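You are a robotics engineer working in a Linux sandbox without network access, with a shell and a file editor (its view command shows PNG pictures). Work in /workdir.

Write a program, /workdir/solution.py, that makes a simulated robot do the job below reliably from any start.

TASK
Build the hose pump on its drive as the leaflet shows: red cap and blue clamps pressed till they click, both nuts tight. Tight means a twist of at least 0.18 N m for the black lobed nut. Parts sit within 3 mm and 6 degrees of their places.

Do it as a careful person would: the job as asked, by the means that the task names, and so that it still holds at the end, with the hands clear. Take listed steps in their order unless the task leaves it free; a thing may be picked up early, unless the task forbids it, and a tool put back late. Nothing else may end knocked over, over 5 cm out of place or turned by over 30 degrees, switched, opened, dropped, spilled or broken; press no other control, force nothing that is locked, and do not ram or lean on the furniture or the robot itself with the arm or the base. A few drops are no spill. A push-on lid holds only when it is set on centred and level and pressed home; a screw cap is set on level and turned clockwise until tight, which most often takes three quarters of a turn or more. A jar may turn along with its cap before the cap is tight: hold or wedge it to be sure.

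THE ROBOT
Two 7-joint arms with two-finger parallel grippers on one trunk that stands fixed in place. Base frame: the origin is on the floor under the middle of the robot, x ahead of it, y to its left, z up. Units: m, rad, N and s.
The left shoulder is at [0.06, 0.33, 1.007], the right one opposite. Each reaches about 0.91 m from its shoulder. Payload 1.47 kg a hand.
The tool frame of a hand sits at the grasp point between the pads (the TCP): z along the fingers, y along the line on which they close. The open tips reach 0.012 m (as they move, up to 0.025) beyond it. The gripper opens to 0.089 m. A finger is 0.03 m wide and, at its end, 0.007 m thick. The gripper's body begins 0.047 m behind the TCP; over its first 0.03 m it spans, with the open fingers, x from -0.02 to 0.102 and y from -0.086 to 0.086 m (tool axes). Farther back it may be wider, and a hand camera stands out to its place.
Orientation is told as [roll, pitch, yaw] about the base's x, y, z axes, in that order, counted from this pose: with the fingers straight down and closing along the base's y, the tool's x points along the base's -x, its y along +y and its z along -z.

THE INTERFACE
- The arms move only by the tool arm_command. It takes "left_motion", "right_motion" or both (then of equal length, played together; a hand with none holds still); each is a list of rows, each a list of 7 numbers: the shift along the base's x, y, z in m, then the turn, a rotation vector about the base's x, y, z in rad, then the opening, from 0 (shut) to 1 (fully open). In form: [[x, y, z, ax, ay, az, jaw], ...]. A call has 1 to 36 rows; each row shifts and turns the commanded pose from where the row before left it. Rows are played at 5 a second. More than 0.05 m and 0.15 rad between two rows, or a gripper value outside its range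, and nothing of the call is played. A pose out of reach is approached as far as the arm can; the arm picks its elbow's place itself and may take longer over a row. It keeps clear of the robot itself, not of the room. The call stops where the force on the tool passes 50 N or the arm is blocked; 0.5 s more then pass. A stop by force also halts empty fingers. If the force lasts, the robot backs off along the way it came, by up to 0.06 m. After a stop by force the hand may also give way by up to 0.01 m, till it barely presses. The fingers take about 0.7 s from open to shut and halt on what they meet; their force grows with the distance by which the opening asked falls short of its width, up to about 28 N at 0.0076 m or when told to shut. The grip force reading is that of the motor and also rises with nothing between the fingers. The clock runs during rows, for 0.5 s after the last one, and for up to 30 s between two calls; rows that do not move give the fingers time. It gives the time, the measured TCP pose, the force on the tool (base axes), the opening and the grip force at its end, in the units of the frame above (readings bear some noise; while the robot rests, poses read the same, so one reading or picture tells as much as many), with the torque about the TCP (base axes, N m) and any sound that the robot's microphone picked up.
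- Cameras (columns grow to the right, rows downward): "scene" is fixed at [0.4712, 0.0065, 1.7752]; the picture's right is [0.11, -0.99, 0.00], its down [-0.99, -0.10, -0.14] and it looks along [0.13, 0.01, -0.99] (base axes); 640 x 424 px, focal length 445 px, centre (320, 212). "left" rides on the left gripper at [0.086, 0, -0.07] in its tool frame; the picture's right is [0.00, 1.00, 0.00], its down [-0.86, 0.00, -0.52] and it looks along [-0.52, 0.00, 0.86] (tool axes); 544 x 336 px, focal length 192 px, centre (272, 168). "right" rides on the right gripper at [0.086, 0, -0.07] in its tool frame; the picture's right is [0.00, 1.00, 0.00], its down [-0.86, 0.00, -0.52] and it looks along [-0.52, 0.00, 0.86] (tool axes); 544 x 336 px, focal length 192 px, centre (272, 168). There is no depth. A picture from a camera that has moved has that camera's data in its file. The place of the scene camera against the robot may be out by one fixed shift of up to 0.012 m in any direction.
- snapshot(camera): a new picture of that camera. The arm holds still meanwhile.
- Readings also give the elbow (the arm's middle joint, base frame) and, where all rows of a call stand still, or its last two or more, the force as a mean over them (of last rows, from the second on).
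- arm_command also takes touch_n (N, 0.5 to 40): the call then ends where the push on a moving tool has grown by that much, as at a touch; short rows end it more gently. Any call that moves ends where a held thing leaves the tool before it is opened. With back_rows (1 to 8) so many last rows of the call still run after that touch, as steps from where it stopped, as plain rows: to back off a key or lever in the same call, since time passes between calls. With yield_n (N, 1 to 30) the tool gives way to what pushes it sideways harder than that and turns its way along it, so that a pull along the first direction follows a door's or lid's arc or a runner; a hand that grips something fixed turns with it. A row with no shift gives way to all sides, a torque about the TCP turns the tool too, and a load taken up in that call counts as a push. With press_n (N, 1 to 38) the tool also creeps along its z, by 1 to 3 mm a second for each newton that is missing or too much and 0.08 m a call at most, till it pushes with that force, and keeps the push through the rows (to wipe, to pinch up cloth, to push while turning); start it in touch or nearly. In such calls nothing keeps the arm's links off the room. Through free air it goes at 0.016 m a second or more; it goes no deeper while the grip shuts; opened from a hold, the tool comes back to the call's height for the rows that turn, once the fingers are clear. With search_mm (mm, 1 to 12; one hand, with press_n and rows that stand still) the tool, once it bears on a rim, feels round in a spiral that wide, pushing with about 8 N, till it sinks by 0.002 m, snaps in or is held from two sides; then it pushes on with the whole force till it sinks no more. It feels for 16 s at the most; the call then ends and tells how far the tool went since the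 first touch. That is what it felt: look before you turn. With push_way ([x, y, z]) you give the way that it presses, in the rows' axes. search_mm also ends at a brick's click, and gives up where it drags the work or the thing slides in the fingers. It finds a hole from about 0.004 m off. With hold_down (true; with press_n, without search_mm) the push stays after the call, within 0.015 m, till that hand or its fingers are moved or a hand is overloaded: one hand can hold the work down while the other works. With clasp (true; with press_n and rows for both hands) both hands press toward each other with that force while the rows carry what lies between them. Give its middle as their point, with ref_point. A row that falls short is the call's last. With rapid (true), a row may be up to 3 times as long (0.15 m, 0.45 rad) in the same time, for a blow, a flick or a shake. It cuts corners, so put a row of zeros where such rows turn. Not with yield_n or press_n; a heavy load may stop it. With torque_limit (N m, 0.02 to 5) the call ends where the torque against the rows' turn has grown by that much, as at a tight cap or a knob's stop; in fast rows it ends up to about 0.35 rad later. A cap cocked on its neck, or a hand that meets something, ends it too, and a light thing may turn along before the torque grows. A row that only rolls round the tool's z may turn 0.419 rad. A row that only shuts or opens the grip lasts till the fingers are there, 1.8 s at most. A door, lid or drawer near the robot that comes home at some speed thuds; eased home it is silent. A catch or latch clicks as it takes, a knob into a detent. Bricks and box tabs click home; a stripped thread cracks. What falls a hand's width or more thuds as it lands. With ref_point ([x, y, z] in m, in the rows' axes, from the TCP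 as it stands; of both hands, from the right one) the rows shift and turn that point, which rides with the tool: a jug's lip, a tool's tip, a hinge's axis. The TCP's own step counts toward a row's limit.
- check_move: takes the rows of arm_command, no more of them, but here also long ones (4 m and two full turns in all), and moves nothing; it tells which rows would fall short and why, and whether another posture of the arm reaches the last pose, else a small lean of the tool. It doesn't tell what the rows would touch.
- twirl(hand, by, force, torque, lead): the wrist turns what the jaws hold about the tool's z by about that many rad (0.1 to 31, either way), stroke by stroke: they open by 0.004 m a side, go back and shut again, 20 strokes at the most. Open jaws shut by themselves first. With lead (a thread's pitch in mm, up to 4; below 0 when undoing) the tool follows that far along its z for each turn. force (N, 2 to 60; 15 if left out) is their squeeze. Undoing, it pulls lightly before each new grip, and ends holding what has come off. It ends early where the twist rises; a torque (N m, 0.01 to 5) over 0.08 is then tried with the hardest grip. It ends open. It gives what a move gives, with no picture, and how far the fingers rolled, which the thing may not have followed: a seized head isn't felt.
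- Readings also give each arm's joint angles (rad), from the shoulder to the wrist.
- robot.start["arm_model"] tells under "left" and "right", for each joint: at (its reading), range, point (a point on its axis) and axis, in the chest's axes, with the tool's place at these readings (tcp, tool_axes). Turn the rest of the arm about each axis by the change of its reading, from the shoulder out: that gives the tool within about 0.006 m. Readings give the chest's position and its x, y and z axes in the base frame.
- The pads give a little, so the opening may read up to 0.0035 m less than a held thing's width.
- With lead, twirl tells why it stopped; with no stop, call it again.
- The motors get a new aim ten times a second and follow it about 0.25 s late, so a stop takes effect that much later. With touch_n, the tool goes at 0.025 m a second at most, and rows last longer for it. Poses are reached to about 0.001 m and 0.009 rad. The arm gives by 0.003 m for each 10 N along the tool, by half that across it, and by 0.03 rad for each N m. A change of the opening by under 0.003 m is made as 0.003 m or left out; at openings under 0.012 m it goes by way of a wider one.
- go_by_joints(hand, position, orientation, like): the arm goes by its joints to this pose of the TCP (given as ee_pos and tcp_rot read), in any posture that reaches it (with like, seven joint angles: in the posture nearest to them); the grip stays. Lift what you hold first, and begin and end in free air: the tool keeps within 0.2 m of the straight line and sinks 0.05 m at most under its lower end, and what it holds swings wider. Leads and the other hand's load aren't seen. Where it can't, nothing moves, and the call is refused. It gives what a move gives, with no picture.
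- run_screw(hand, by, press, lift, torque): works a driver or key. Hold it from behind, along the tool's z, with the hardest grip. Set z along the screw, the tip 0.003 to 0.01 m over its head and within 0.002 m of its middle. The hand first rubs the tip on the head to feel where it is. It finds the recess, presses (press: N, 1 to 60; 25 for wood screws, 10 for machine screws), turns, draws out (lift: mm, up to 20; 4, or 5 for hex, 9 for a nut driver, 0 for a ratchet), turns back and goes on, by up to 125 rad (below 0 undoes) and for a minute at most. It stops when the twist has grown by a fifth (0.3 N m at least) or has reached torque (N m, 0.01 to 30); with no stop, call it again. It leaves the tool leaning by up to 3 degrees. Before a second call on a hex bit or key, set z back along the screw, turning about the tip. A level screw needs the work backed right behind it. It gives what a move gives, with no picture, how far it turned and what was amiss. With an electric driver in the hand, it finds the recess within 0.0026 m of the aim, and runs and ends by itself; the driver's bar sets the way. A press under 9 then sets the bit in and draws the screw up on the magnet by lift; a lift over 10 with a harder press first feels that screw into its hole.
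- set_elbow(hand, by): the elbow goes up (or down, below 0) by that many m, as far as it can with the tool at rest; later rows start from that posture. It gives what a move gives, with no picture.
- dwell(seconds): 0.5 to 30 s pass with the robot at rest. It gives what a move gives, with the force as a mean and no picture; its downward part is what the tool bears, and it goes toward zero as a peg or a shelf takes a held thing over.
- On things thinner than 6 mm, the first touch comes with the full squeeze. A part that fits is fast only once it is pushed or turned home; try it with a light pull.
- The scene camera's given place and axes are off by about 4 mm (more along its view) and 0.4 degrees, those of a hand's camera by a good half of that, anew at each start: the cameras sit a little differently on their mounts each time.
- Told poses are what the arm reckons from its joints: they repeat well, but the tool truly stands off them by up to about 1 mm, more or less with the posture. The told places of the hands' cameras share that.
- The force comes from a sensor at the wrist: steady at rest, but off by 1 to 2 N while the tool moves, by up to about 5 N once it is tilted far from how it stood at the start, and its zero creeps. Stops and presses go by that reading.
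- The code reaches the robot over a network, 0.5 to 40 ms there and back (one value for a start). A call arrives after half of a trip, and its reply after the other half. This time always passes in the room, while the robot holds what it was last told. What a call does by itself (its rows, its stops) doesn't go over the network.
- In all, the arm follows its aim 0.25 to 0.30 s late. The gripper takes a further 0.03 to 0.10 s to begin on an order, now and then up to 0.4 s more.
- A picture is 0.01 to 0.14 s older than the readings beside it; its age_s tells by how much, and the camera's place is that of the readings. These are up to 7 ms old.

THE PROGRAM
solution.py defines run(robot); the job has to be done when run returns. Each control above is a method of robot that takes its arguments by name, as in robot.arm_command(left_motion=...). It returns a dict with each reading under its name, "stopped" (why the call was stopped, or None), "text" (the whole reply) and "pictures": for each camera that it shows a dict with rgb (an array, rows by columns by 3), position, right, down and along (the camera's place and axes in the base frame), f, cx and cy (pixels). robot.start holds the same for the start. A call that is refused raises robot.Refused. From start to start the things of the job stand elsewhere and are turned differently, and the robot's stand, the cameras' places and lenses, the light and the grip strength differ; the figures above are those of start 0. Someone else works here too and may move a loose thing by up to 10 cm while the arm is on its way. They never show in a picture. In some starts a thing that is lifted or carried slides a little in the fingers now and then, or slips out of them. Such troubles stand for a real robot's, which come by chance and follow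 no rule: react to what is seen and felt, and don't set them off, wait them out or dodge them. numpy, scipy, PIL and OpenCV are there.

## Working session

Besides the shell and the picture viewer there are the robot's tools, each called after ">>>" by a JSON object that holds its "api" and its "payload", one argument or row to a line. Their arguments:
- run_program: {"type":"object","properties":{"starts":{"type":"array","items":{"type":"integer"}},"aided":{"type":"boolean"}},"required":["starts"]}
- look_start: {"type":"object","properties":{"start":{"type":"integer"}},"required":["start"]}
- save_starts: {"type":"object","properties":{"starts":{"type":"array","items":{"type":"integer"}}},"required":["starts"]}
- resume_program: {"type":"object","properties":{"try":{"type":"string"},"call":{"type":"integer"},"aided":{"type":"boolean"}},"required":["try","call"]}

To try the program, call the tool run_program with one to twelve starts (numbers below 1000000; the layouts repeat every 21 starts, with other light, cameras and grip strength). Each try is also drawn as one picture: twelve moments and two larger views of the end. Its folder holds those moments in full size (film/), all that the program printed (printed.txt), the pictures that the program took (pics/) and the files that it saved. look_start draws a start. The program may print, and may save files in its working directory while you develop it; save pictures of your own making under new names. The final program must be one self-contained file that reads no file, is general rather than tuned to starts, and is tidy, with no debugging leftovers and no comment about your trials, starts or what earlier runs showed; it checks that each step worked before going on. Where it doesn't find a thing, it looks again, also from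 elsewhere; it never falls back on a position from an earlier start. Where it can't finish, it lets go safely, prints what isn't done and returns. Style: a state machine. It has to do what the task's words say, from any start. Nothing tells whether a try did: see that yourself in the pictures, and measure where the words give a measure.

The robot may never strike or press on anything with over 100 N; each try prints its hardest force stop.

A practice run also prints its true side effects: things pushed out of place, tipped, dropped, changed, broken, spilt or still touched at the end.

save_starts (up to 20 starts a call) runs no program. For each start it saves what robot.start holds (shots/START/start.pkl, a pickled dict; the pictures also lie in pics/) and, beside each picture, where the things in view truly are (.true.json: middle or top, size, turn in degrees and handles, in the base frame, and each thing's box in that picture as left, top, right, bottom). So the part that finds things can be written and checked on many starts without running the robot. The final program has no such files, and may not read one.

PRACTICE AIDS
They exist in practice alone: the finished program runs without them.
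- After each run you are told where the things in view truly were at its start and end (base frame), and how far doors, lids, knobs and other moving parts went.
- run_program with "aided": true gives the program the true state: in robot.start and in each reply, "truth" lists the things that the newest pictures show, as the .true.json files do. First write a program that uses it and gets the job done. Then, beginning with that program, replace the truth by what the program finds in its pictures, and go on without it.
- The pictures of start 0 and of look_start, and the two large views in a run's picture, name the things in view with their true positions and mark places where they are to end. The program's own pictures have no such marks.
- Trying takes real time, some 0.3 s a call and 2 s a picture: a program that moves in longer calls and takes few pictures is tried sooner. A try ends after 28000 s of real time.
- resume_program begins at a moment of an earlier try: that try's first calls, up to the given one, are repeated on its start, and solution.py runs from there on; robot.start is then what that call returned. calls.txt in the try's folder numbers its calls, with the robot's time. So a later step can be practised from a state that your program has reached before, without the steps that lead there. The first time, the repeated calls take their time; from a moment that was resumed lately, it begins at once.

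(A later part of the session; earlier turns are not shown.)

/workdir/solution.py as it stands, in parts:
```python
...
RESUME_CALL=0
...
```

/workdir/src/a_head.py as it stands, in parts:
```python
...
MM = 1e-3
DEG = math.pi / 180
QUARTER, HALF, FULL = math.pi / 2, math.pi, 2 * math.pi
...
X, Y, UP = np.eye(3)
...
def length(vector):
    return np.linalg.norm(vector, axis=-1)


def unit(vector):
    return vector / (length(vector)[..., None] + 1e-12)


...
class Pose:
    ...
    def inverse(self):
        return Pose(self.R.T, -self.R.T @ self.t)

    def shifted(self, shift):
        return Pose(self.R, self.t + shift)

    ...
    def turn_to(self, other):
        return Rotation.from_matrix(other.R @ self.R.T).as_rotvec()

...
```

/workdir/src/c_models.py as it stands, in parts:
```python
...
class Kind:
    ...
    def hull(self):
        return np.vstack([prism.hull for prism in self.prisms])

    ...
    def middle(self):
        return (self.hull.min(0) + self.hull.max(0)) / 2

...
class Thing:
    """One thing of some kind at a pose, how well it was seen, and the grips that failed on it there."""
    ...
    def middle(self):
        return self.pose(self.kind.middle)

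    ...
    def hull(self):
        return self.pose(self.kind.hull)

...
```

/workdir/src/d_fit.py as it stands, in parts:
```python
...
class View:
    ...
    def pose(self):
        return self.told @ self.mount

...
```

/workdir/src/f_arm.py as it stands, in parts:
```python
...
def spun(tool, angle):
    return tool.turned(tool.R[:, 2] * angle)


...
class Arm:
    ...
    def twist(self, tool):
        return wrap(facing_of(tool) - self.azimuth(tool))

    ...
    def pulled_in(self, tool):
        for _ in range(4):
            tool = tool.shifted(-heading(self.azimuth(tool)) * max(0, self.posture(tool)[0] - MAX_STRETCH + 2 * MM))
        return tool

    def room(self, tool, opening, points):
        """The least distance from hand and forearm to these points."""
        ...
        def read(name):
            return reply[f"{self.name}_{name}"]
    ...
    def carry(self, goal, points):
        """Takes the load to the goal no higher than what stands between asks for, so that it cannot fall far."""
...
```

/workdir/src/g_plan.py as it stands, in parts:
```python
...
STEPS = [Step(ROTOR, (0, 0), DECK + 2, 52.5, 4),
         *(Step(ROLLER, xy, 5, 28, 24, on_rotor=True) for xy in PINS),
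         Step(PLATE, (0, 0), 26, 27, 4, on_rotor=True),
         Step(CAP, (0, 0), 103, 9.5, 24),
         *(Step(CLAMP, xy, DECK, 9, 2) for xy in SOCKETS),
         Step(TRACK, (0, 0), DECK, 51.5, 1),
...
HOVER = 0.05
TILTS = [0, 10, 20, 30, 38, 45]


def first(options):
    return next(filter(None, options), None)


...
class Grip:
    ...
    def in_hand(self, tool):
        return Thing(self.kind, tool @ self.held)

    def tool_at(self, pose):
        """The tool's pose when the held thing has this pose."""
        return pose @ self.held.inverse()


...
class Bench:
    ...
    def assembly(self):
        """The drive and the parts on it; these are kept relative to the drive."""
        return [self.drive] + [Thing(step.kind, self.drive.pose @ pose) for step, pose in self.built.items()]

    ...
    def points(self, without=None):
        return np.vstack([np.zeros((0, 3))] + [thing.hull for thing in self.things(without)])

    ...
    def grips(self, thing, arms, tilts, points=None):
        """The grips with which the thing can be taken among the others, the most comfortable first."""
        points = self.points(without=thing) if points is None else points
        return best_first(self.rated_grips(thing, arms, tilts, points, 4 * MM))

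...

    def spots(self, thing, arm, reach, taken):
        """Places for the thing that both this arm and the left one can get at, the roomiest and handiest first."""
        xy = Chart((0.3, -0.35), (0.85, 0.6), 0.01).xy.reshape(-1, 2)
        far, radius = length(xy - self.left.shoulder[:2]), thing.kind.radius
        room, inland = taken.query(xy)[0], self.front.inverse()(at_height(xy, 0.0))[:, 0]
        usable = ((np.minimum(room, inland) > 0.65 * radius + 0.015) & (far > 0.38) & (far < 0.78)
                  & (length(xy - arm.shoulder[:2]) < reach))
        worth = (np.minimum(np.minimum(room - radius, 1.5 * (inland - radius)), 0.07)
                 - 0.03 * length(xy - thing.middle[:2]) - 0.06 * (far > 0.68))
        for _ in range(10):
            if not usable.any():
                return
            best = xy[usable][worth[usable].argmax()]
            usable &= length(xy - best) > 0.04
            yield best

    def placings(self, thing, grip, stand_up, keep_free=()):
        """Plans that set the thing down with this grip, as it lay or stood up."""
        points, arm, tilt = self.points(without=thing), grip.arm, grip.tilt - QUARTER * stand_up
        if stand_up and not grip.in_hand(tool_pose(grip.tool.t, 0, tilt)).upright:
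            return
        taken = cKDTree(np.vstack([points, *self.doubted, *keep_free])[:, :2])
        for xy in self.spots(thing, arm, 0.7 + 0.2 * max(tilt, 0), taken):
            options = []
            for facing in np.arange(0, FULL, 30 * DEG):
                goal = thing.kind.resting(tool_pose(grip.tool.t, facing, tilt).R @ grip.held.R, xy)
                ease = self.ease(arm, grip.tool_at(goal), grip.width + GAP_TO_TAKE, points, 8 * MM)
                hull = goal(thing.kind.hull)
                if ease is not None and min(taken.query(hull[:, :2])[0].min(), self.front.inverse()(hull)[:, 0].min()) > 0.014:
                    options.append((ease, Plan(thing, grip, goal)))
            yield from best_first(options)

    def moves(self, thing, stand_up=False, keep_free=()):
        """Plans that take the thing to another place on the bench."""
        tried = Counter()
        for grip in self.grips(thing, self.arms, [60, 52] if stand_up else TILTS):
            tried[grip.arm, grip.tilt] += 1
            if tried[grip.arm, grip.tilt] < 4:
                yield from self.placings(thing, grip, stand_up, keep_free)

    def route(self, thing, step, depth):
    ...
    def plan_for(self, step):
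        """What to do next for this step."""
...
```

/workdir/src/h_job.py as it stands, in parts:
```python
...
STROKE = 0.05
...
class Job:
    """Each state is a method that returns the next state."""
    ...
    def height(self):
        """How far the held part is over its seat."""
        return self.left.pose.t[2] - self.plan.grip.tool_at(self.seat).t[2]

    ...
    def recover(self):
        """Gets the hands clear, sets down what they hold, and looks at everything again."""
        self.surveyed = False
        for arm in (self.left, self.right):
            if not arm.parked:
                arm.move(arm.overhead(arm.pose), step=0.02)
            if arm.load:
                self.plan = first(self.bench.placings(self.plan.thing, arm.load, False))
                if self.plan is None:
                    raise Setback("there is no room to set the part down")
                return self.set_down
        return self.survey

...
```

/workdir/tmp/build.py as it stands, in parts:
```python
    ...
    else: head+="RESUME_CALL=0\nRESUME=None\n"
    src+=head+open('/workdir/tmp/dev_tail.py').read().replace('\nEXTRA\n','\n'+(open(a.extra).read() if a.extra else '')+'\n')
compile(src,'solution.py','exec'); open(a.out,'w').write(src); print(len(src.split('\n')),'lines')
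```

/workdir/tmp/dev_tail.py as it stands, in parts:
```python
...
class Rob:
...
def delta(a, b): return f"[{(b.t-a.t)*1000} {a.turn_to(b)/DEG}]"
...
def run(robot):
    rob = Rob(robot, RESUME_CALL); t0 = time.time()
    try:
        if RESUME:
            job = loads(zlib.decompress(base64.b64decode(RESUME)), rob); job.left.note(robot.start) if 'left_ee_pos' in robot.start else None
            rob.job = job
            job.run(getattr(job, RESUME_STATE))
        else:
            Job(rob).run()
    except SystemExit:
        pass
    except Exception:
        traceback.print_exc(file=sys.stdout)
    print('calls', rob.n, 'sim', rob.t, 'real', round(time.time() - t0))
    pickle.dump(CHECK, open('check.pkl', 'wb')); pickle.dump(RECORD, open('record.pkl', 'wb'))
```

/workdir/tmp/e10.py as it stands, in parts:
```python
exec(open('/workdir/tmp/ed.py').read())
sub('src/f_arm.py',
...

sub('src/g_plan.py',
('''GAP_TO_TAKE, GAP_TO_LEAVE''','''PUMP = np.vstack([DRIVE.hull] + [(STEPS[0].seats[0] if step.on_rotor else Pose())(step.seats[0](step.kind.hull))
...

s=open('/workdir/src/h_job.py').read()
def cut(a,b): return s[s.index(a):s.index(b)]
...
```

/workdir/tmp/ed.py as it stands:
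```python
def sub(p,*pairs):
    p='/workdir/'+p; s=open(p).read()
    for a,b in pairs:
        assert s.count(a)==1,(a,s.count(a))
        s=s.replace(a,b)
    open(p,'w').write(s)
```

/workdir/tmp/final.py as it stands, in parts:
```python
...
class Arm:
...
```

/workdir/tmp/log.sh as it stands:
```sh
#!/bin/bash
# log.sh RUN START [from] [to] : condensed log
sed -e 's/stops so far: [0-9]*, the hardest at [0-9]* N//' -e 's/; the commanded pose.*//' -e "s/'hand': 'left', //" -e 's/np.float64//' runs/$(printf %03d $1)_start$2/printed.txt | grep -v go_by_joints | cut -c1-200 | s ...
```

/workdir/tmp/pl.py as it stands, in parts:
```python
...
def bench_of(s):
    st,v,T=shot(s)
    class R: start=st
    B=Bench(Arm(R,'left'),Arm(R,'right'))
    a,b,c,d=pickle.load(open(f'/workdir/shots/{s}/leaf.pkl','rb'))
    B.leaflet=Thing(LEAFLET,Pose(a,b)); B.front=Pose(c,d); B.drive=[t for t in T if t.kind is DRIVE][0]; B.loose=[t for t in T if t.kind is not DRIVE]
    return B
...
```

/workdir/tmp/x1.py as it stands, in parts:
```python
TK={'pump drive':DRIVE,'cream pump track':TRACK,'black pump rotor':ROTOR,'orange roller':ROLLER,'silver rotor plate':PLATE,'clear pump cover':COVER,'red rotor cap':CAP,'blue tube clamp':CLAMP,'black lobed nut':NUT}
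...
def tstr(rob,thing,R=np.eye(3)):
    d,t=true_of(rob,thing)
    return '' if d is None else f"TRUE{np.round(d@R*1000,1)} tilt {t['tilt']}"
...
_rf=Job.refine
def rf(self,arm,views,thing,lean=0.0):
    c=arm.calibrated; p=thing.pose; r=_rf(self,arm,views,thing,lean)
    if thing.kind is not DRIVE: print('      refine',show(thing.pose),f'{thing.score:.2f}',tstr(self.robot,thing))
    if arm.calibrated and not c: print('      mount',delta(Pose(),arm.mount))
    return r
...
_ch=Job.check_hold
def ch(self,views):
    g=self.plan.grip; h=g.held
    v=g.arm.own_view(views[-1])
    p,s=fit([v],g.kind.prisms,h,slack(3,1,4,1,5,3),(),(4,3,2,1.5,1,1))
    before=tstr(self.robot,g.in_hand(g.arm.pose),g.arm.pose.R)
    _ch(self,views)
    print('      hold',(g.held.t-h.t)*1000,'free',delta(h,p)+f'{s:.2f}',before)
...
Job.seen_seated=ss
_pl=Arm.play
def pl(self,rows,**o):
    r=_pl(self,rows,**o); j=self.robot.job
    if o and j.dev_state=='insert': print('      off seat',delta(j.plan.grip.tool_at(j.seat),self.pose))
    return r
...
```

```bash
cd /workdir; python - <<'EOF'
exec(open('/workdir/tmp/ed.py').read())
sub('src/g_plan.py',
('''    def spots(self, thing, arm, reach, taken):
        """Places for the thing that both this arm and the left one can get at, the roomiest and handiest first."""
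''','''    def spots(self, thing, arm, reach, ring, taken):
        """Places for the thing within this arm's reach and a ring round the left shoulder, the roomiest first."""
'''),
('(far > 0.38) & (far < 0.78)','(far > ring[0]) & (far < ring[1])'),
('''        worth = (np.minimum(np.minimum(room - radius, 1.5 * (inland - radius)), 0.07)
                 - 0.03 * length(xy - thing.middle[:2]) - 0.06 * (far > 0.68))
        for _ in range(10):
''','''        worth = np.minimum(room - radius, 1.5 * (inland - radius)).clip(max=0.07) - 0.03 * length(xy - thing.middle[:2])
        for _ in range(8):
'''),
('def placings(self, thing, grip, stand_up, keep_free=()):','def placings(self, thing, grip, ring, stand_up=False, keep_free=()):'),
('0.7 + 0.2 * max(tilt, 0), taken)','0.7 + 0.2 * max(tilt, 0), ring, taken)'),
('''        tried = Counter()
        for grip in self.grips(thing, self.arms, [60, 52] if stand_up else TILTS):
            tried[grip.arm, grip.tilt] += 1
            if tried[grip.arm, grip.tilt] < 4:
                yield from self.placings(thing, grip, stand_up, keep_free)
''','''        tried = Counter()
        for ring, grip in product(RINGS, self.grips(thing, self.arms, [60, 52] if stand_up else TILTS)):
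            tried[ring, grip.arm, grip.tilt] += 1
            if tried[ring, grip.arm, grip.tilt] < 4:
                yield from self.placings(thing, grip, ring, stand_up, keep_free)
'''),
('''TILTS = [0, 10, 20, 30, 38, 45]
''','''TILTS = [0, 10, 20, 30, 38, 45]
RINGS = [(0.38, 0.68), (0.68, 0.78), (0.78, 1.2)]
'''))
sub('src/h_job.py',('self.plan = first(self.bench.placings(self.plan.thing, arm.load, False))','self.plan = first(first(self.bench.placings(self.plan.thing, arm.load, ring)) for ring in RINGS)'))
sub('tmp/x1.py',('def rf(self,arm,views,thing,lean=0.0):','def rf(self,arm,views,thing):'),('_rf(self,arm,views,thing,lean)','_rf(self,arm,views,thing)'))
s=open('/workdir/tmp/x1.py').read()
a,b=s.index('def ch(self'),s.index('_pl=Arm.play')
s=s[:a]+'''def ch(self,view):
    g=self.plan.grip; h=g.held; c=g.kind.middle
    before=tstr(self.robot,g.in_hand(g.arm.pose),g.arm.pose.R)
    _ch(self,view); m=length(g.held(g.kind.hull)-h(g.kind.hull)).max()
    print('      hold','SLID' if m>2*MM else '',(g.held(c)-h(c))*1000,h.turn_to(g.held)/DEG,before)
Job.check_hold=ch
_ss=Job.seen_seated; _bo=best_of
def best_of(*a):
    global LAST
    LAST=_bo(*a); return LAST
def ss(self):
    r=_ss(self); pose,support=LAST
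    print('      seated',r,delta(self.seat,pose),f'{support:.2f} height {self.height()*1000:.1f}',tstr(self.robot,Thing(self.step.kind,self.seat)))
    return r
Job.seen_seated=ss
_tr=Arm.travel
def tr(self,goal):
    if self.load: print('      HIGH PATH')
    return _tr(self,goal)
Arm.travel=tr
'''+s[b:]
s+='''_rc=Job.recover
def rc(self):
    r=_rc(self)
    for t in self.robot.truth or []:
        if t['name'] in TK and t['tilt'] not in (0,90): print('      truth',t['name'],t['centre'],t['tilt'])
    return r
rc.__name__='recover'; Job.recover=rc
'''
open('/workdir/tmp/x1.py','w').write(s)
EOF
(timeout 200 python tmp/mc.py r 100 150 > tmp/o1.txt & timeout 200 python tmp/mc.py j 0 60 > tmp/o2.txt; wait; cat tmp/o1.txt tmp/o2.txt)
cat > tmp/t12.py <<'EOF'
exec(open('/workdir/tmp/pl.py').read())
# check carries offline: clearance along the path and how often the high path is needed
import collections
stat=collections.Counter(); worst=1; rowsn=[]
def follow(self,poses):
    global worst
    for a,b in zip(poses,poses[1:]):
        assert length(b.t-a.t)<.05 and length(a.turn_to(b))<.15,(length(b.t-a.t),length(a.turn_to(b)))
    tree=cKDTree(PTS); rowsn.append(len(poses))
    for a,b in zip(poses[3:],poses[4:]):
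        for p in (a,a.shifted((b.t-a.t)/2)):
            worst=min(worst,tree.query(self.load.in_hand(p).hull)[0].min(),self.room(p,self.width,PTS))
    stat['low']+=1
Arm.follow=follow; Arm.travel=lambda s,g: stat.update([('high',s.load.kind.name,round(s.load.tilt/DEG))])
for s in range(20):
    B=bench_of(s)
    for step in STEPS:
        while True:
            p=B.plan_for(step)
            if p.thing is B.drive:
                sh=p.goal.t-B.drive.pose.t; B.drive.pose=B.drive.pose.shifted(unit(sh)*min(length(sh)+.012,STROKE)*.7); continue
            a=p.grip.arm; a.pose,a.load,a.width=p.grip.tool,p.grip,p.grip.width; PTS=B.points(without=p.thing)
            if p.seat is None: a.carry(p.grip.tool_at(p.goal).shifted(UP*.02),PTS); p.thing.pose=p.goal; continue
            top=max(t.hull[:,2].max() for t in B.assembly()); g=a.pulled_in(p.grip.tool_at(p.goal).shifted(UP*(top+.008-p.goal(step.kind.hull)[:,2].min())))
            a.carry(spun(g,QUARTER*(1 if a.twist(g)>0 else -1)),PTS)
            B.loose.remove(p.thing); B.built[step]=B.drive.pose.inverse()@p.goal; break
print(stat,worst,np.percentile(rowsn,[50,90,100]))
EOF
python tmp/t12.py
```

```text
r 132 12 10 8.1 rotor:drag[-33  12]t0:drag[-32  13]t0:FAIL roller:R0 roller:R10 roller:R0 plate:R0 clamp:R60 clamp:R38:R60
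r 133 13 1 0.1 rotor:FAIL roller:FAIL roller:FAIL roller:FAIL roller:FAIL plate:FAIL cap:FAIL clamp:FAIL clamp:FAIL track:FAIL cover:FAIL nut:FAIL nut:FAIL
r bad 2 of 50
j bad 0 of 60
Counter({'low': 401, ('high', 'clamp', 60): 8, ('high', 'cover', 38): 1, ('high', 'nut', 45): 1, ('high', 'roller', 38): 1, ('high', 'track', 38): 1}) 0.01007223907579639 [22. 31. 43.]
```

```bash
cd /workdir; python - <<'EOF'
exec(open('/workdir/tmp/ed.py').read())
sub('tmp/dev_tail.py',("    rob = Rob(robot, RESUME_CALL); t0 = time.time()\n","    rob = Rob(robot, RESUME_CALL); t0 = time.time(); out = sys.stdout; sys.stdout = open('log.txt', 'w')\n"),
("    print('calls', rob.n, 'sim', rob.t, 'real', round(time.time() - t0))\n","""    sys.stdout.close(); sys.stdout = out; text = open('log.txt').read().split('\\n')
    print(' / '.join(l[:70] for l in text if l.startswith(('Setback', 'Not done')) or 'Error' in l)[:500])
    print('calls', rob.n, 'sim', rob.t, 'real', round(time.time() - t0))
"""))
sub('tmp/log.sh',('runs/$(printf %03d $1)_start$2/printed.txt','$(ls runs/$(printf %03d $1)_start$2/{log,printed}.txt 2>/dev/null | head -1)'))
EOF
python tmp/build.py --extra tmp/x1.py
```

```text
1719 lines
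```

>>> {"api": "run_program", "payload": {
  "starts": [100,101,102,103,104,105,106,107,108,109,110,111],
  "aided": true
}}

```text
start 100: the program ran to its end; ended at 1365 s after 533 calls; force stops 0; side effects: none; picture: runs/021_start100/film.png
truly, at the start (base frame, m): pump drive middle [0.714, 0.028, 0.796], turned -5.0 degrees; cream pump track middle [0.701, 0.22, 0.758], turned 157.0 degrees; black pump rotor middle [0.477, 0.265, 0.756], turned -120.0 degrees; orange roller middle [0.577, 0.191, 0.75], turned 120.0 degrees; orange roller middle [0.57, 0.128, 0.75], turned -10.0 degrees; orange roller middle [0.541, 0.011, 0.75], turned 52.0 degrees; orange roller middle [0.591, -0.346, 0.75], turned 89.0 degrees; silver rotor plate middle [0.534, 0.42, 0.749], turned -135.0 degrees; clear pump cover middle [0.79, -0.129, 0.754], turned 161.0 degrees; blue tube clamp middle [0.637, -0.244, 0.746], turned -88.0 degrees; black lobed nut middle [0.485, 0.073, 0.748], turned 51.0 degrees; blue tube clamp middle [0.673, -0.349, 0.746], turned 62.0 degrees; black lobed nut middle [0.727, -0.246, 0.748], turned -68.0 degrees; red rotor cap middle [0.491, -0.305, 0.747], turned -27.0 degrees
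truly, at the end (base frame, m): pump drive middle [0.618, 0.054, 0.796], turned -4.0 degrees; cream pump track middle [0.619, 0.066, 0.816], turned -4.0 degrees; black pump rotor middle [0.618, 0.059, 0.816], turned -95.0 degrees; orange roller middle [0.596, 0.04, 0.815], turned 128.0 degrees; orange roller middle [0.637, 0.036, 0.815], turned 32.0 degrees; silver rotor plate middle [0.618, 0.059, 0.834], turned 175.0 degrees; clear pump cover middle [0.619, 0.065, 0.848], turned -4.0 degrees; blue tube clamp middle [0.644, 0.001, 0.815], turned 176.0 degrees; black lobed nut middle [0.681, 0.054, 0.848], turned 113.0 degrees; blue tube clamp middle [0.584, 0.005, 0.815], turned -4.0 degrees; black lobed nut middle [0.555, 0.063, 0.848], turned -103.0 degrees

calls 533 sim 1364.7 real 1523

start 101: the program ran to its end; ended at 1437 s after 684 calls; force stops 0; side effects: none; picture: runs/021_start101/film.png
truly, at the start (base frame, m): pump drive middle [0.687, 0.193, 0.796], turned 165.0 degrees; cream pump track middle [0.781, 0.417, 0.758], turned -127.0 degrees; black pump rotor middle [0.49, 0.236, 0.756], turned -151.0 degrees; orange roller middle [0.637, 0.008, 0.75], turned 143.0 degrees; orange roller middle [0.561, 0.153, 0.75], turned 95.0 degrees; orange roller middle [0.453, -0.085, 0.75], turned 66.0 degrees; orange roller middle [0.489, -0.217, 0.75], turned 12.0 degrees; silver rotor plate middle [0.588, 0.464, 0.749], turned 120.0 degrees; clear pump cover middle [0.775, -0.181, 0.754], turned 94.0 degrees; blue tube clamp middle [0.655, -0.087, 0.746], turned 84.0 degrees; black lobed nut middle [0.461, 0.073, 0.748], turned 178.0 degrees; blue tube clamp middle [0.614, 0.069, 0.746], turned -34.0 degrees; black lobed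 nut middle [0.582, -0.176, 0.748], turned -111.0 degrees; red rotor cap middle [0.806, 0.073, 0.747], turned 78.0 degrees
truly, at the end (base frame, m): pump drive middle [0.667, 0.227, 0.796], turned 164.0 degrees; cream pump track middle [0.781, 0.417, 0.758], turned -127.0 degrees; black pump rotor middle [0.666, 0.223, 0.816], turned 163.0 degrees; orange roller middle [0.641, 0.209, 0.815], turned -159.0 degrees; orange roller middle [0.692, 0.236, 0.815], turned -118.0 degrees; orange roller middle [0.653, 0.248, 0.815], turned 38.0 degrees; orange roller middle [0.68, 0.198, 0.815], turned 5.0 degrees; silver rotor plate middle [0.666, 0.223, 0.834], turned 73.0 degrees; clear pump cover middle [0.775, -0.181, 0.754], turned 94.0 degrees; blue tube clamp middle [0.61, -0.07, 0.746], turned 150.0 degrees; black lobed nut middle [0.461, 0.073, 0.748], turned 178.0 degrees; blue tube clamp middle [0.653, 0.285, 0.815], turned 164.0 degrees; black lobed nut middle [0.582, -0.176, 0.748], turned -111.0 degrees; red rotor cap middle [0.666, 0.223, 0.85], turned 145.0 degrees
Setback: the plate did not go into its seat. / Setback: the plate did not go into its seat. / Setback: the plate did not go into its seat. / Setback: the plate did not go into its seat. / Setback: the plate did not go into its seat. / Setback: the fingers met something at the clamp. / Setback: the fingers met something at the clamp. / Setback: the fingers met something at the clamp. / Setback: the fingers met something at the clamp. / Setback: the fingers met something at the clamp. / Setback: t
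calls 684 sim 1436.9 real 1355

start 102: the program ran to its end; ended at 1227 s after 466 calls; force stops 0; side effects: none; picture: runs/021_start102/film.png
truly, at the start (base frame, m): pump drive middle [0.663, 0.098, 0.796], turned 176.0 degrees; cream pump track middle [0.74, 0.381, 0.758], turned 145.0 degrees; black pump rotor middle [0.566, 0.235, 0.756], turned -122.0 degrees; orange roller middle [0.699, -0.227, 0.75], turned 158.0 degrees; orange roller middle [0.618, -0.035, 0.75], turned 113.0 degrees; orange roller middle [0.583, -0.119, 0.75], turned -138.0 degrees; orange roller middle [0.577, -0.196, 0.75], turned 135.0 degrees; silver rotor plate middle [0.572, 0.392, 0.749], turned 39.0 degrees; clear pump cover middle [0.802, -0.084, 0.754], turned -75.0 degrees; blue tube clamp middle [0.526, 0.022, 0.746], turned 107.0 degrees; black lobed nut middle [0.529, -0.094, 0.748], turned -151.0 degrees; blue tube clamp middle [0.636, -0.156, 0.746], turned 104.0 degrees; black lobed nut middle [0.669, -0.339, 0.748], turned -29.0 degrees; red rotor cap middle [0.818, 0.079, 0.747], turned -19.0 degrees
truly, at the end (base frame, m): pump drive middle [0.634, 0.118, 0.796], turned 175.0 degrees; cream pump track middle [0.633, 0.107, 0.816], turned 175.0 degrees; black pump rotor middle [0.634, 0.114, 0.816], turned -98.0 degrees; clear pump cover middle [0.633, 0.106, 0.848], turned 175.0 degrees; blue tube clamp middle [0.609, 0.173, 0.815], turned 173.0 degrees; black lobed nut middle [0.571, 0.12, 0.848], turned 24.0 degrees; blue tube clamp middle [0.668, 0.167, 0.815], turned 175.0 degrees; black lobed nut middle [0.696, 0.109, 0.848], turned 80.0 degrees

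calls 466 sim 1226.5 real 1504

start 103: the program ran to its end; ended at 1656 s after 744 calls; force stops 0; side effects: none; picture: runs/021_start103/film.png
truly, at the start (base frame, m): pump drive middle [0.72, 0.187, 0.796], turned 9.0 degrees; cream pump track middle [0.747, 0.374, 0.758], turned -133.0 degrees; black pump rotor middle [0.499, 0.162, 0.756], turned -139.0 degrees; orange roller middle [0.572, 0.272, 0.75], turned 18.0 degrees; orange roller middle [0.659, -0.232, 0.75], turned -80.0 degrees; orange roller middle [0.489, -0.059, 0.75], turned 27.0 degrees; orange roller middle [0.46, 0.062, 0.75], turned 71.0 degrees; silver rotor plate middle [0.598, 0.431, 0.749], turned 86.0 degrees; clear pump cover middle [0.713, -0.066, 0.754], turned -97.0 degrees; blue tube clamp middle [0.524, 0.027, 0.746], turned 123.0 degrees; black lobed nut middle [0.584, -0.192, 0.748], turned 156.0 degrees; blue tube clamp middle [0.557, -0.029, 0.746], turned 115.0 degrees; black lobed nut middle [0.657, 0.069, 0.748], turned -133.0 degrees; red rotor cap middle [0.795, 0.003, 0.747], turned 118.0 degrees
truly, at the end (base frame, m): pump drive middle [0.659, 0.196, 0.796], turned 10.0 degrees; cream pump track middle [0.657, 0.207, 0.816], turned 10.0 degrees; orange roller middle [0.68, 0.181, 0.815], turned 18.0 degrees; silver rotor plate middle [0.658, 0.2, 0.834], turned 95.0 degrees; clear pump cover middle [0.657, 0.207, 0.848], turned 10.0 degrees; blue tube clamp middle [0.697, 0.15, 0.815], turned -170.0 degrees; black lobed nut middle [0.72, 0.211, 0.848], turned 29.0 degrees; blue tube clamp middle [0.638, 0.14, 0.815], turned 10.0 degrees; black lobed nut middle [0.728, 0.36, 0.753], turned -52.0 degrees
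Setback: the part slipped out of the fingers. / Setback: no way is found to fetch the nut. / Setback: the nut did not go into its seat. / Not done: nut
calls 744 sim 1655.6 real 1604

start 104: the program ran to its end; ended at 1197 s after 447 calls; force stops 0; side effects: none; picture: runs/021_start104/film.png
truly, at the start (base frame, m): pump drive middle [0.693, 0.065, 0.796], turned -21.0 degrees; cream pump track middle [0.713, 0.287, 0.758], turned 132.0 degrees; black pump rotor middle [0.525, 0.317, 0.756], turned 114.0 degrees; orange roller middle [0.465, -0.151, 0.75], turned 142.0 degrees; orange roller middle [0.526, 0.18, 0.75], turned 42.0 degrees; orange roller middle [0.494, -0.059, 0.75], turned -114.0 degrees; orange roller middle [0.569, -0.102, 0.75], turned -26.0 degrees; silver rotor plate middle [0.7, 0.486, 0.749], turned -13.0 degrees; clear pump cover middle [0.647, -0.196, 0.754], turned 164.0 degrees; blue tube clamp middle [0.638, -0.086, 0.746], turned -39.0 degrees; black lobed nut middle [0.557, 0.001, 0.748], turned -16.0 degrees; blue tube clamp middle [0.469, -0.201, 0.746], turned 96.0 degrees; black lobed nut middle [0.473, -0.289, 0.748], turned 122.0 degrees; red rotor cap middle [0.582, -0.375, 0.747], turned 84.0 degrees
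truly, at the end (base frame, m): pump drive middle [0.633, 0.096, 0.796], turned -20.0 degrees; cream pump track middle [0.637, 0.107, 0.816], turned -20.0 degrees; black pump rotor middle [0.634, 0.099, 0.816], turned 162.0 degrees; orange roller middle [0.648, 0.074, 0.815], turned 139.0 degrees; orange roller middle [0.609, 0.086, 0.815], turned -29.0 degrees; silver rotor plate middle [0.634, 0.1, 0.834], turned -107.0 degrees; clear pump cover middle [0.637, 0.106, 0.848], turned -20.0 degrees; blue tube clamp middle [0.643, 0.037, 0.815], turned -20.0 degrees; black lobed nut middle [0.693, 0.078, 0.848], turned -46.0 degrees; blue tube clamp middle [0.587, 0.057, 0.815], turned -21.0 degrees; black lobed nut middle [0.575, 0.121, 0.848], turned -144.0 degrees
Setback: the fingers met something at the clamp. / Setback: something lies where the nut was to go.
calls 447 sim 1197.0 real 1538

start 105: the program ran to its end; ended at 1051 s after 504 calls; force stops 0; side effects: none; picture: runs/021_start105/film.png
truly, at the start (base frame, m): pump drive middle [0.697, 0.117, 0.796], turned -92.0 degrees; cream pump track middle [0.718, 0.319, 0.758], turned 80.0 degrees; black pump rotor middle [0.557, 0.184, 0.756], turned -24.0 degrees; orange roller middle [0.712, -0.026, 0.75], turned -21.0 degrees; orange roller middle [0.575, -0.103, 0.75], turned 171.0 degrees; orange roller middle [0.553, -0.339, 0.75], turned 89.0 degrees; orange roller middle [0.539, -0.017, 0.75], turned 14.0 degrees; silver rotor plate middle [0.566, 0.321, 0.749], turned -64.0 degrees; clear pump cover middle [0.822, -0.11, 0.754], turned 78.0 degrees; blue tube clamp middle [0.696, -0.239, 0.746], turned 123.0 degrees; black lobed nut middle [0.546, -0.198, 0.748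], turned -66.0 degrees; blue tube clamp middle [0.564, 0.041, 0.746], turned 18.0 degrees; black lobed nut middle [0.569, 0.102, 0.748], turned 102.0 degrees; red rotor cap middle [0.621, -0.004, 0.747], turned -52.0 degrees
truly, at the end (base frame, m): pump drive middle [0.675, 0.129, 0.796], turned -92.0 degrees; cream pump track middle [0.718, 0.319, 0.758], turned 80.0 degrees; black pump rotor middle [0.679, 0.128, 0.816], turned 3.0 degrees; orange roller middle [0.701, 0.109, 0.815], turned -5.0 degrees; orange roller middle [0.66, 0.107, 0.815], turned -116.0 degrees; orange roller middle [0.699, 0.15, 0.815], turned -151.0 degrees; orange roller middle [0.658, 0.148, 0.815], turned 64.0 degrees; silver rotor plate middle [0.561, 0.321, 0.749], turned -42.0 degrees; clear pump cover middle [0.822, -0.11, 0.754], turned 78.0 degrees; blue tube clamp middle [0.696, -0.239, 0.746], turned 123.0 degrees; black lobed nut middle [0.546, -0.198, 0.748], turned -66.0 degrees; blue tube clamp middle [0.564, 0.041, 0.746], turned 18.0 degrees; black lobed nut middle [0.569, 0.102, 0.748], turned 102.0 degrees; red rotor cap middle [0.621, -0.004, 0.747], turned -52.0 degrees
Setback: the plate did not go into its seat. / Setback: the plate did not go into its seat. / Setback: the plate did not go into its seat. / Setback: the plate did not go into its seat. / Setback: the plate did not go into its seat. / Setback: the plate did not go into its seat. / Setback: the plate did not go into its seat. / Setback: the plate did not go into its seat. / Setback: the plate did not go into its seat. / Setback: the plate did not go into its seat. / Not done: plate, cap, clamp, c
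calls 504 sim 1051.2 real 1139

start 106: the program ran to its end; ended at 1337 s after 499 calls; force stops 0; side effects: none; picture: runs/021_start106/film.png
truly, at the start (base frame, m): pump drive middle [0.658, 0.078, 0.796], turned -175.0 degrees; cream pump track middle [0.776, 0.299, 0.758], turned -89.0 degrees; black pump rotor middle [0.67, 0.261, 0.756], turned -1.0 degrees; orange roller middle [0.669, -0.055, 0.75], turned -55.0 degrees; orange roller middle [0.581, -0.31, 0.75], turned -151.0 degrees; orange roller middle [0.775, -0.199, 0.75], turned -82.0 degrees; orange roller middle [0.775, 0.068, 0.75], turned -148.0 degrees; silver rotor plate middle [0.759, 0.451, 0.749], turned -142.0 degrees; clear pump cover middle [0.847, -0.084, 0.754], turned -166.0 degrees; blue tube clamp middle [0.741, -0.315, 0.746], turned 127.0 degrees; black lobed nut middle [0.574, -0.237, 0.748], turned -21.0 degrees; blue tube clamp middle [0.726, -0.178, 0.746], turned 146.0 degrees; black lobed nut middle [0.668, -0.154, 0.748], turned 169.0 degrees; red rotor cap middle [0.737, -0.252, 0.747], turned 132.0 degrees
truly, at the end (base frame, m): pump drive middle [0.629, 0.091, 0.796], turned -175.0 degrees; cream pump track middle [0.631, 0.08, 0.816], turned -175.0 degrees; clear pump cover middle [0.63, 0.08, 0.848], turned -175.0 degrees; blue tube clamp middle [0.655, 0.146, 0.815], turned -175.0 degrees; black lobed nut middle [0.567, 0.082, 0.848], turned -55.0 degrees; blue tube clamp middle [0.595, 0.14, 0.815], turned -175.0 degrees; black lobed nut middle [0.692, 0.093, 0.848], turned -7.0 degrees

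calls 499 sim 1337.2 real 1511

start 107: the program ran to its end; ended at 1026 s after 379 calls; force stops 0; side effects: none; picture: runs/021_start107/film.png
truly, at the start (base frame, m): pump drive middle [0.697, 0.123, 0.796], turned 91.0 degrees; cream pump track middle [0.695, 0.363, 0.758], turned -179.0 degrees; black pump rotor middle [0.568, 0.487, 0.756], turned 13.0 degrees; orange roller middle [0.557, -0.056, 0.75], turned 61.0 degrees; orange roller middle [0.529, 0.156, 0.75], turned 150.0 degrees; orange roller middle [0.544, 0.091, 0.75], turned -93.0 degrees; orange roller middle [0.618, -0.03, 0.75], turned -164.0 degrees; silver rotor plate middle [0.534, 0.378, 0.749], turned 119.0 degrees; clear pump cover middle [0.868, -0.131, 0.754], turned -50.0 degrees; blue tube clamp middle [0.456, 0.066, 0.746], turned 22.0 degrees; black lobed nut middle [0.6, -0.203, 0.748], turned 59.0 degrees; blue tube clamp middle [0.5, -0.132, 0.746], turned -45.0 degrees; black lobed nut middle [0.478, -0.226, 0.748], turned 135.0 degrees; red rotor cap middle [0.585, 0.067, 0.747], turned 49.0 degrees
truly, at the end (base frame, m): pump drive middle [0.648, 0.175, 0.796], turned 89.0 degrees; cream pump track middle [0.636, 0.175, 0.816], turned 88.0 degrees; black pump rotor middle [0.644, 0.175, 0.816], turned 2.0 degrees; clear pump cover middle [0.637, 0.176, 0.848], turned 89.0 degrees; blue tube clamp middle [0.701, 0.204, 0.815], turned -91.0 degrees; black lobed nut middle [0.643, 0.112, 0.848], turned 66.0 degrees; blue tube clamp middle [0.699, 0.144, 0.815], turned -91.0 degrees; black lobed nut middle [0.645, 0.238, 0.848], turned 170.0 degrees

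calls 379 sim 1026.2 real 1342

start 108: the program ran to its end; ended at 1415 s after 686 calls; force stops 0; side effects: none; picture: runs/021_start108/film.png
truly, at the start (base frame, m): pump drive middle [0.595, 0.235, 0.796], turned -174.0 degrees; cream pump track middle [0.713, 0.519, 0.758], turned -82.0 degrees; black pump rotor middle [0.813, 0.121, 0.756], turned -40.0 degrees; orange roller middle [0.533, -0.25, 0.75], turned 105.0 degrees; orange roller middle [0.728, 0.314, 0.75], turned -29.0 degrees; orange roller middle [0.719, 0.006, 0.75], turned -35.0 degrees; orange roller middle [0.772, 0.277, 0.75], turned 146.0 degrees; silver rotor plate middle [0.546, 0.478, 0.749], turned -43.0 degrees; clear pump cover middle [0.78, -0.17, 0.754], turned -99.0 degrees; blue tube clamp middle [0.643, -0.11, 0.746], turned -108.0 degrees; black lobed nut middle [0.539, -0.002, 0.748], turned -136.0 degrees; blue tube clamp middle [0.615, 0.037, 0.746], turned -18.0 degrees; black lobed nut middle [0.608, -0.187, 0.748], turned -174.0 degrees; red rotor cap middle [0.716, 0.096, 0.747], turned 35.0 degrees
truly, at the end (base frame, m): pump drive middle [0.594, 0.235, 0.796], turned -174.0 degrees; cream pump track middle [0.595, 0.224, 0.816], turned -173.0 degrees; clear pump cover middle [0.595, 0.224, 0.848], turned -174.0 degrees; blue tube clamp middle [0.618, 0.29, 0.815], turned -173.0 degrees; black lobed nut middle [0.541, -0.002, 0.748], turned -135.0 degrees; blue tube clamp middle [0.558, 0.284, 0.815], turned -173.0 degrees; black lobed nut middle [0.608, -0.187, 0.748], turned -174.0 degrees
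Setback: the fingers missed the plate. / Setback: the nut did not go into its seat. / Setback: the nut did not go into its seat. / Setback: the nut did not go into its seat. / Setback: the nut did not go into its seat. / Setback: the nut did not go into its seat. / Setback: the nut did not go into its seat. / Setback: the nut did not go into its seat. / Setback: the nut did not go into its seat. / Setback: the nut did not go into its seat. / Setback: the nut did not go into its seat. / Not done:
calls 686 sim 1415.5 real 1453

start 109: the program ran to its end; ended at 1128 s after 415 calls; force stops 0; side effects: none; picture: runs/021_start109/film.png
truly, at the start (base frame, m): pump drive middle [0.711, 0.148, 0.796], turned -84.0 degrees; cream pump track middle [0.681, 0.36, 0.758], turned 93.0 degrees; black pump rotor middle [0.538, 0.084, 0.756], turned 16.0 degrees; orange roller middle [0.836, 0.265, 0.75], turned 175.0 degrees; orange roller middle [0.668, -0.334, 0.75], turned 3.0 degrees; orange roller middle [0.526, 0.202, 0.75], turned -15.0 degrees; orange roller middle [0.582, 0.001, 0.75], turned -85.0 degrees; silver rotor plate middle [0.562, 0.46, 0.749], turned -179.0 degrees; clear pump cover middle [0.77, -0.083, 0.754], turned 120.0 degrees; blue tube clamp middle [0.551, -0.141, 0.746], turned -85.0 degrees; black lobed nut middle [0.885, -0.094, 0.748], turned 156.0 degrees; blue tube clamp middle [0.581, -0.216, 0.746], turned -170.0 degrees; black lobed nut middle [0.609, -0.098, 0.748], turned 22.0 degrees; red rotor cap middle [0.709, 0.031, 0.747], turned -180.0 degrees
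truly, at the end (base frame, m): pump drive middle [0.68, 0.161, 0.796], turned -84.0 degrees; cream pump track middle [0.692, 0.163, 0.816], turned -84.0 degrees; orange roller middle [0.664, 0.141, 0.815], turned 138.0 degrees; clear pump cover middle [0.692, 0.163, 0.848], turned -85.0 degrees; blue tube clamp middle [0.632, 0.126, 0.815], turned 96.0 degrees; black lobed nut middle [0.678, 0.224, 0.848], turned -59.0 degrees; blue tube clamp middle [0.625, 0.186, 0.815], turned 96.0 degrees; black lobed nut middle [0.691, 0.099, 0.848], turned 38.0 degrees

calls 415 sim 1127.6 real 1486

start 110: the program ran to its end; ended at 1213 s after 451 calls; force stops 0; side effects: none; picture: runs/021_start110/film.png
truly, at the start (base frame, m): pump drive middle [0.674, 0.054, 0.796], turned -93.0 degrees; cream pump track middle [0.761, 0.4, 0.758], turned 53.0 degrees; black pump rotor middle [0.566, 0.209, 0.756], turned 88.0 degrees; orange roller middle [0.644, 0.229, 0.75], turned 92.0 degrees; orange roller middle [0.797, -0.3, 0.75], turned -47.0 degrees; orange roller middle [0.613, -0.098, 0.75], turned 157.0 degrees; orange roller middle [0.649, -0.182, 0.75], turned -61.0 degrees; silver rotor plate middle [0.508, 0.097, 0.749], turned -150.0 degrees; clear pump cover middle [0.811, -0.136, 0.754], turned -149.0 degrees; blue tube clamp middle [0.51, -0.221, 0.746], turned 45.0 degrees; black lobed nut middle [0.697, -0.343, 0.748], turned 26.0 degrees; blue tube clamp middle [0.57, -0.327, 0.746], turned 25.0 degrees; black lobed nut middle [0.567, -0.001, 0.748], turned 138.0 degrees; red rotor cap middle [0.681, -0.091, 0.747], turned 153.0 degrees
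truly, at the end (base frame, m): pump drive middle [0.65, 0.078, 0.796], turned -93.0 degrees; cream pump track middle [0.662, 0.077, 0.816], turned -94.0 degrees; orange roller middle [0.632, 0.097, 0.815], turned 104.0 degrees; clear pump cover middle [0.661, 0.077, 0.848], turned -93.0 degrees; blue tube clamp middle [0.596, 0.051, 0.815], turned -93.0 degrees; black lobed nut middle [0.657, 0.14, 0.848], turned 51.0 degrees; blue tube clamp middle [0.6, 0.111, 0.815], turned -93.0 degrees; black lobed nut middle [0.65, 0.015, 0.848], turned -36.0 degrees

calls 451 sim 1212.7 real 1560

start 111: the program ran to its end; ended at 1443 s after 541 calls; force stops 0; side effects: none; picture: runs/021_start111/film.png
truly, at the start (base frame, m): pump drive middle [0.766, 0.235, 0.796], turned -89.0 degrees; cream pump track middle [0.869, 0.465, 0.758], turned -20.0 degrees; black pump rotor middle [0.687, 0.39, 0.756], turned -25.0 degrees; orange roller middle [0.588, 0.104, 0.75], turned -98.0 degrees; orange roller middle [0.571, -0.032, 0.75], turned 55.0 degrees; orange roller middle [0.57, 0.208, 0.75], turned -4.0 degrees; orange roller middle [0.723, 0.058, 0.75], turned 34.0 degrees; silver rotor plate middle [0.581, 0.412, 0.749], turned -172.0 degrees; clear pump cover middle [0.674, -0.098, 0.754], turned -69.0 degrees; blue tube clamp middle [0.574, 0.259, 0.746], turned 180.0 degrees; black lobed nut middle [0.568, -0.154, 0.748], turned 104.0 degrees; blue tube clamp middle [0.784, 0.004, 0.746], turned 103.0 degrees; black lobed nut middle [0.637, 0.19, 0.748], turned 137.0 degrees; red rotor cap middle [0.715, 0.115, 0.747], turned -79.0 degrees
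truly, at the end (base frame, m): pump drive middle [0.709, 0.246, 0.796], turned -89.0 degrees; cream pump track middle [0.721, 0.247, 0.816], turned -89.0 degrees; clear pump cover middle [0.721, 0.246, 0.848], turned -89.0 degrees; blue tube clamp middle [0.658, 0.215, 0.815], turned -89.0 degrees; black lobed nut middle [0.712, 0.309, 0.848], turned -37.0 degrees; blue tube clamp middle [0.657, 0.275, 0.815], turned 91.0 degrees; black lobed nut middle [0.715, 0.183, 0.848], turned 149.0 degrees
Setback: the fingers met something at the clamp. / Setback: the fingers met something at the clamp. / Setback: the fingers met something at the clamp. / Setback: the fingers met something at the clamp. / Setback: the fingers met something at the clamp. / Setback: the fingers met something at the clamp. / Setback: the fingers met something at the clamp. / Setback: the fingers met something at the clamp.
calls 541 sim 1443.3 real 1650
```

```bash
cd /workdir; ls runs | grep 021 | tr '\n' ' '; ls runs/021_start105; tmp/log.sh 21 105 | grep -v '^#.*\(grasp\|leave\|take_stock\|search\|survey\|recover\)' | cut -c1-175 | sed -n '/approach rotor/,$p' | grep -v "touch_n': 6" | sed -n 1,85p
```

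```text
021_start100 021_start101 021_start102 021_start103 021_start104 021_start105 021_start106 021_start107 021_start108 021_start109 021_start110 021_start111 calls.txt
check.pkl
film
film.png
log.txt
pics
printed.txt
record.pkl
solution.py
#10 call 23 t=58 approach rotor (556.7 184.3 740.0 y64.7) left tilt 0 twist -9 -> seat
      refine (556.9 184.0 740.0 y65.7) 0.77 TRUE[ 0.1  0.1 -0.6] tilt 0
#12 call 30 t=69 align 
      hold  [0.29 0.2  0.09] [ 0.08 -0.38  0.59] TRUE[ 0.4 -0.4 -0.3] tilt 0
      hold  [ 0.08 -0.   -0.04] [ 0.01 -0.01 -0.06] TRUE[-0.2  0.1 -0.6] tilt 0
      hold  [-0.01  0.01 -0.01] [ 0.01 -0.   -0.03] TRUE[-0.3  0.1 -0.5] tilt 0
#13 call 39 t=80 insert 
   [40] 87s l 30 {'touch_n': 5} p=[679.  128.8 833.8] F=[ 1.5 -1.4  2.8] Tz=-0.01 w=17.9 
      off seat [[0.32 0.12 0.07] [-0.02 -0.01  0.42]]
      seated True [[0.36 0.29 0.25] [0.03 0.2  0.85]] 0.64 height 0.1 TRUE[-0.1  0.6 -0.6] tilt 0
#16 call 43 t=92 approach roller (539.0 -15.4 740.0 y1.4) left tilt 0 twist -38 -> seat
      refine (539.0 -16.5 740.0 y-1.6) 0.85 TRUE[ 0.  -0.5  0.4] tilt 0
#18 call 50 t=103 align 
      hold  [-0.  0. -0.] [-0.  0.  0.] TRUE[ 0.  -0.4 -0.3] tilt 0
      hold  [-0. -0. -0.] [-0.  0.  0.] TRUE[0.1 0.5 0. ] tilt 0
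      hold  [-0. -0. -0.] [-0.  0.  0.] TRUE[ 0.6 -0.1 -0.4] tilt 1
#19 call 59 t=116 insert 
   [60] 121s l 22 {'touch_n': 5} p=[659.6 149.7 834.2] F=[-0.4  0.3  0.5] Tz=0.00 w=20.1 TOUCH 22
      off seat [[ 0.9  -0.16 -0.1 ] [ 0.01 -0.21 -0.02]]
      seated True [[ 1.3  -0.65  1.41] [ 0.19 -0.06  0.46]] 0.60 height -0.2 TRUE[1.  0.4 0.3] tilt 0
#22 call 63 t=124 approach roller (574.5 -103.6 740.0 y7.1) left tilt 0 twist 2 -> seat
      refine (574.4 -103.7 740.0 y4.9) 0.86 TRUE[0.6 0.7 0.3] tilt 0
#24 call 70 t=136 align 
      hold  [ 0.    0.12 -0.75] [0.17 1.21 0.03] TRUE[ 0.3 -0.  -0.2] tilt 0
      hold  [0. 0. 0.] [ 0. -0. -0.] TRUE[0.1 0.2 0.8] tilt 1
      hold  [-0. -0.  0.] [ 0. -0. -0.] TRUE[-0.6  0.3  1. ] tilt 1
#25 call 79 t=148 insert 
   [80] 153s l 21 {'touch_n': 5} p=[658.8 108.1 835.3] F=[-0.5  0.2  0.6] Tz=0.00 w=19.4 TOUCH 21
      off seat [[ 0.18 -0.38  1.14] [-0.13  0.12 -0.05]]
      seated True [[ 0.32 -0.43  1.2 ] [ 0.15 -0.02 -0.11]] 0.48 height 1.1 TRUE[ 0.3 -0.4  0.4] tilt 0
#28 call 83 t=156 approach roller (712.5 -25.5 740.0 y-2.7) right tilt 10 twist 2 -> (590.0 -90.0 740.0 y-0.0)
      refine (711.7 -25.7 740.0 y-4.2) 0.78 TRUE[ 0.3 -0.3  0.3] tilt 0
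      mount [[-0.26 -2.36 -2.84] [ 0.19 -0.    0.04]]
#30 call 95 t=182 set_down 
      hold  [-0. -0. -0.] [-0.  0. -0.] TRUE[-0.5 -0.6 -0.6] tilt 0
   [99] 190s r 15 {'touch_n': 3} p=[589.4 -90.8 772.1] F=[ 0.7 -0.2  0.7] Tz=0.02 w=19.8 TOUCH 15
#32 call 101 t=193 approach roller (590.2 -90.4 740.0 y-0.0) left tilt 0 twist -7 -> seat
      refine (589.1 -90.5 740.0 y0.7) 0.85 TRUE[0.9 0.5 0.4] tilt 0
#34 call 109 t=213 align 
      hold  [-0.  0. -0.] [ 0.  0. -0.] TRUE[ 0.7  0.5 -0.6] tilt 0
      hold  [-0.  0. -0.] [ 0.  0. -0.] TRUE[ 0.1 -0.  -0.2] tilt 0
      hold  [-0.  0. -0.] [ 0.  0. -0.] TRUE[-0.1 -0.3 -0.8] tilt 1
#35 call 118 t=225 insert 
   [119] 228s l 22 {'touch_n': 5} p=[699.4 106.6 860.5] F=[-0.5  0.2  0. ] Tz=0.00 w=19.8 TOUCH 11
      off seat [[-0.53 -0.15 25.8 ] [ 0.16 -0.17 -0.05]]
   [120] 238s l 5 {'press_n': 12, 'search_mm': 3} p=[696.8 105.5 834.2] F=[-0.2 -0.1  1.3] Tz=-0.01 w=19.4 the left tool went since the first touch: [-0.0032, -0.0016, -0.0005
      off seat [[-3.13 -1.25 -0.5 ] [-0.72 -1.92 -0.55]]
      seated True [[-2.54 -1.67  0.52] [-0.05 -0.63  0.75]] 0.58 height -0.6 TRUE[-2.6 -1.   0.4] tilt 0
#38 call 123 t=242 approach roller (552.4 -339.0 740.0 y0.2) right tilt 0 twist 1 -> (570.0 -110.0 740.0 y30.0)
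      refine (553.1 -339.2 740.0 y0.4) 0.81 TRUE[-0.1  0.2  0.4] tilt 0
#40 call 132 t=262 set_down 
      hold  [-0.  0. -0.] [ 0.  0. -0.] TRUE[-0.9 -0.3 -0.3] tilt 0
   [136] 272s r 15 {'touch_n': 3} p=[ 570.4 -109.8  769.7] F=[-0.3  0.   0.2] Tz=0.00 w=20.1 TOUCH 14
#42 call 138 t=275 approach roller (570.2 -109.9 740.0 y30.0) left tilt 0 twist -4 -> seat
      refine (569.5 -109.9 740.0 y26.1) 0.85 TRUE[ 0.5 -0.1  0.4] tilt 0
#44 call 147 t=297 align 
      hold  [-0.  0. -0.] [ 0.  0. -0.] TRUE[-0.4 -0.4 -0.7] tilt 0
      hold  [-0.  0. -0.] [0. 0. 0.] TRUE[-0.3  0.5 -0.5] tilt 0
      hold  [-0.  0. -0.] [0. 0. 0.] TRUE[-0.7  0.3  0.1] tilt 0
#45 call 156 t=310 insert 
   [157] 312s l 21 {'touch_n': 5} p=[702.8 146.2 860.5] F=[-0.4  0.   0.3] Tz=0.01 w=20.1 TOUCH 10
      off seat [[ 0.68 -0.24 25.8 ] [0.13 0.11 0.02]]
   [158] 321s l 5 {'press_n': 12, 'search_mm': 3} p=[698.6 148.9 834.4] F=[-0.5  0.2  1.4] Tz=-0.01 w=19.8 the left tool went since the first touch: [-0.0042, 0.0026, -0.0003]
      off seat [[-3.52  2.46 -0.3 ] [ 0.92 -1.17 -0.27]]
      seated True [[-2.46  2.95  1.44] [-0.04  0.07 -0.41]] 0.56 height -0.4 TRUE[-3.2  2.4  0.4] tilt 0
#48 call 161 t=325 approach plate (565.9 324.4 740.0 y26.0) left tilt 0 twist -18 -> seat
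      refine (565.4 321.4 740.0 y26.1) 0.88 TRUE[ 0.6 -0.4  1. ] tilt 0
#50 call 168 t=335 align 
      hold  [-0.53  0.22 -0.62] [ 0.18 -0.08  0.03] TRUE[ 0.6 -0.1 -0.9] tilt 0
      hold  [-0.09  0.03  0.11] [ 0.14 -0.01 -0.1 ] TRUE[ 1.   0.1 -0.7] tilt 1
      hold  [-0.02 -0.02 -0.01] [ 0.05 -0.03  0.05] TRUE[ 1.1 -0.8  0.3] tilt 0
#51 call 177 t=347 insert 
   [178] 350s l 21 {'touch_n': 5} p=[679.6 128.9 881.9] F=[-1.4  0.5  0.5] Tz=-0.01 w=21.7 TOUCH 10
      off seat [[ 0.22  0.4  25.43] [ 0.09  0.1  -0.1 ]]
   [179] 353s l 5 {'press_n': 12, 'search_mm': 3} p=[679.  129.3 863.5] F=[-0.7  0.2  0.6] Tz=-0.01 w=21.7 the left tool went since the first touch: [-0.0009, 0.0003, -0.0184]
      off seat [[-0.38  0.8   7.03] [-0.22 -0.91 -0.27]]
   [180] 354s l 5 {'touch_n': 8} p=[679.  129.3 863.5] F=[-0.5  0.   0.5] Tz=-0.01 w=21.7 TOUCH 5
      off seat [[-0.38  0.8   7.03] [-0.28 -0.82 -0.27]]
#52 call 180 t=354 withdraw 
Setback: the plate did not go into its seat.
#54 call 182 t=358 set_down 
      hold  [ 0.05 -0.03 -0.37] [-0.23 -0.51 -2.4 ] TRUE[ 0.4  0.2 -0.9] tilt 1
   [186] 367s l 16 {'touch_n': 3} p=[559.9 320.4 770.9] F=[-0.3  0.2  0.1] Tz=0.00 w=21.7 TOUCH 13
#57 call 191 t=376 measure_drive 
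#61 call 195 t=388 approach plate (561.3 323.4 740.3 y46.1) left tilt 0 twist 2 -> seat
```

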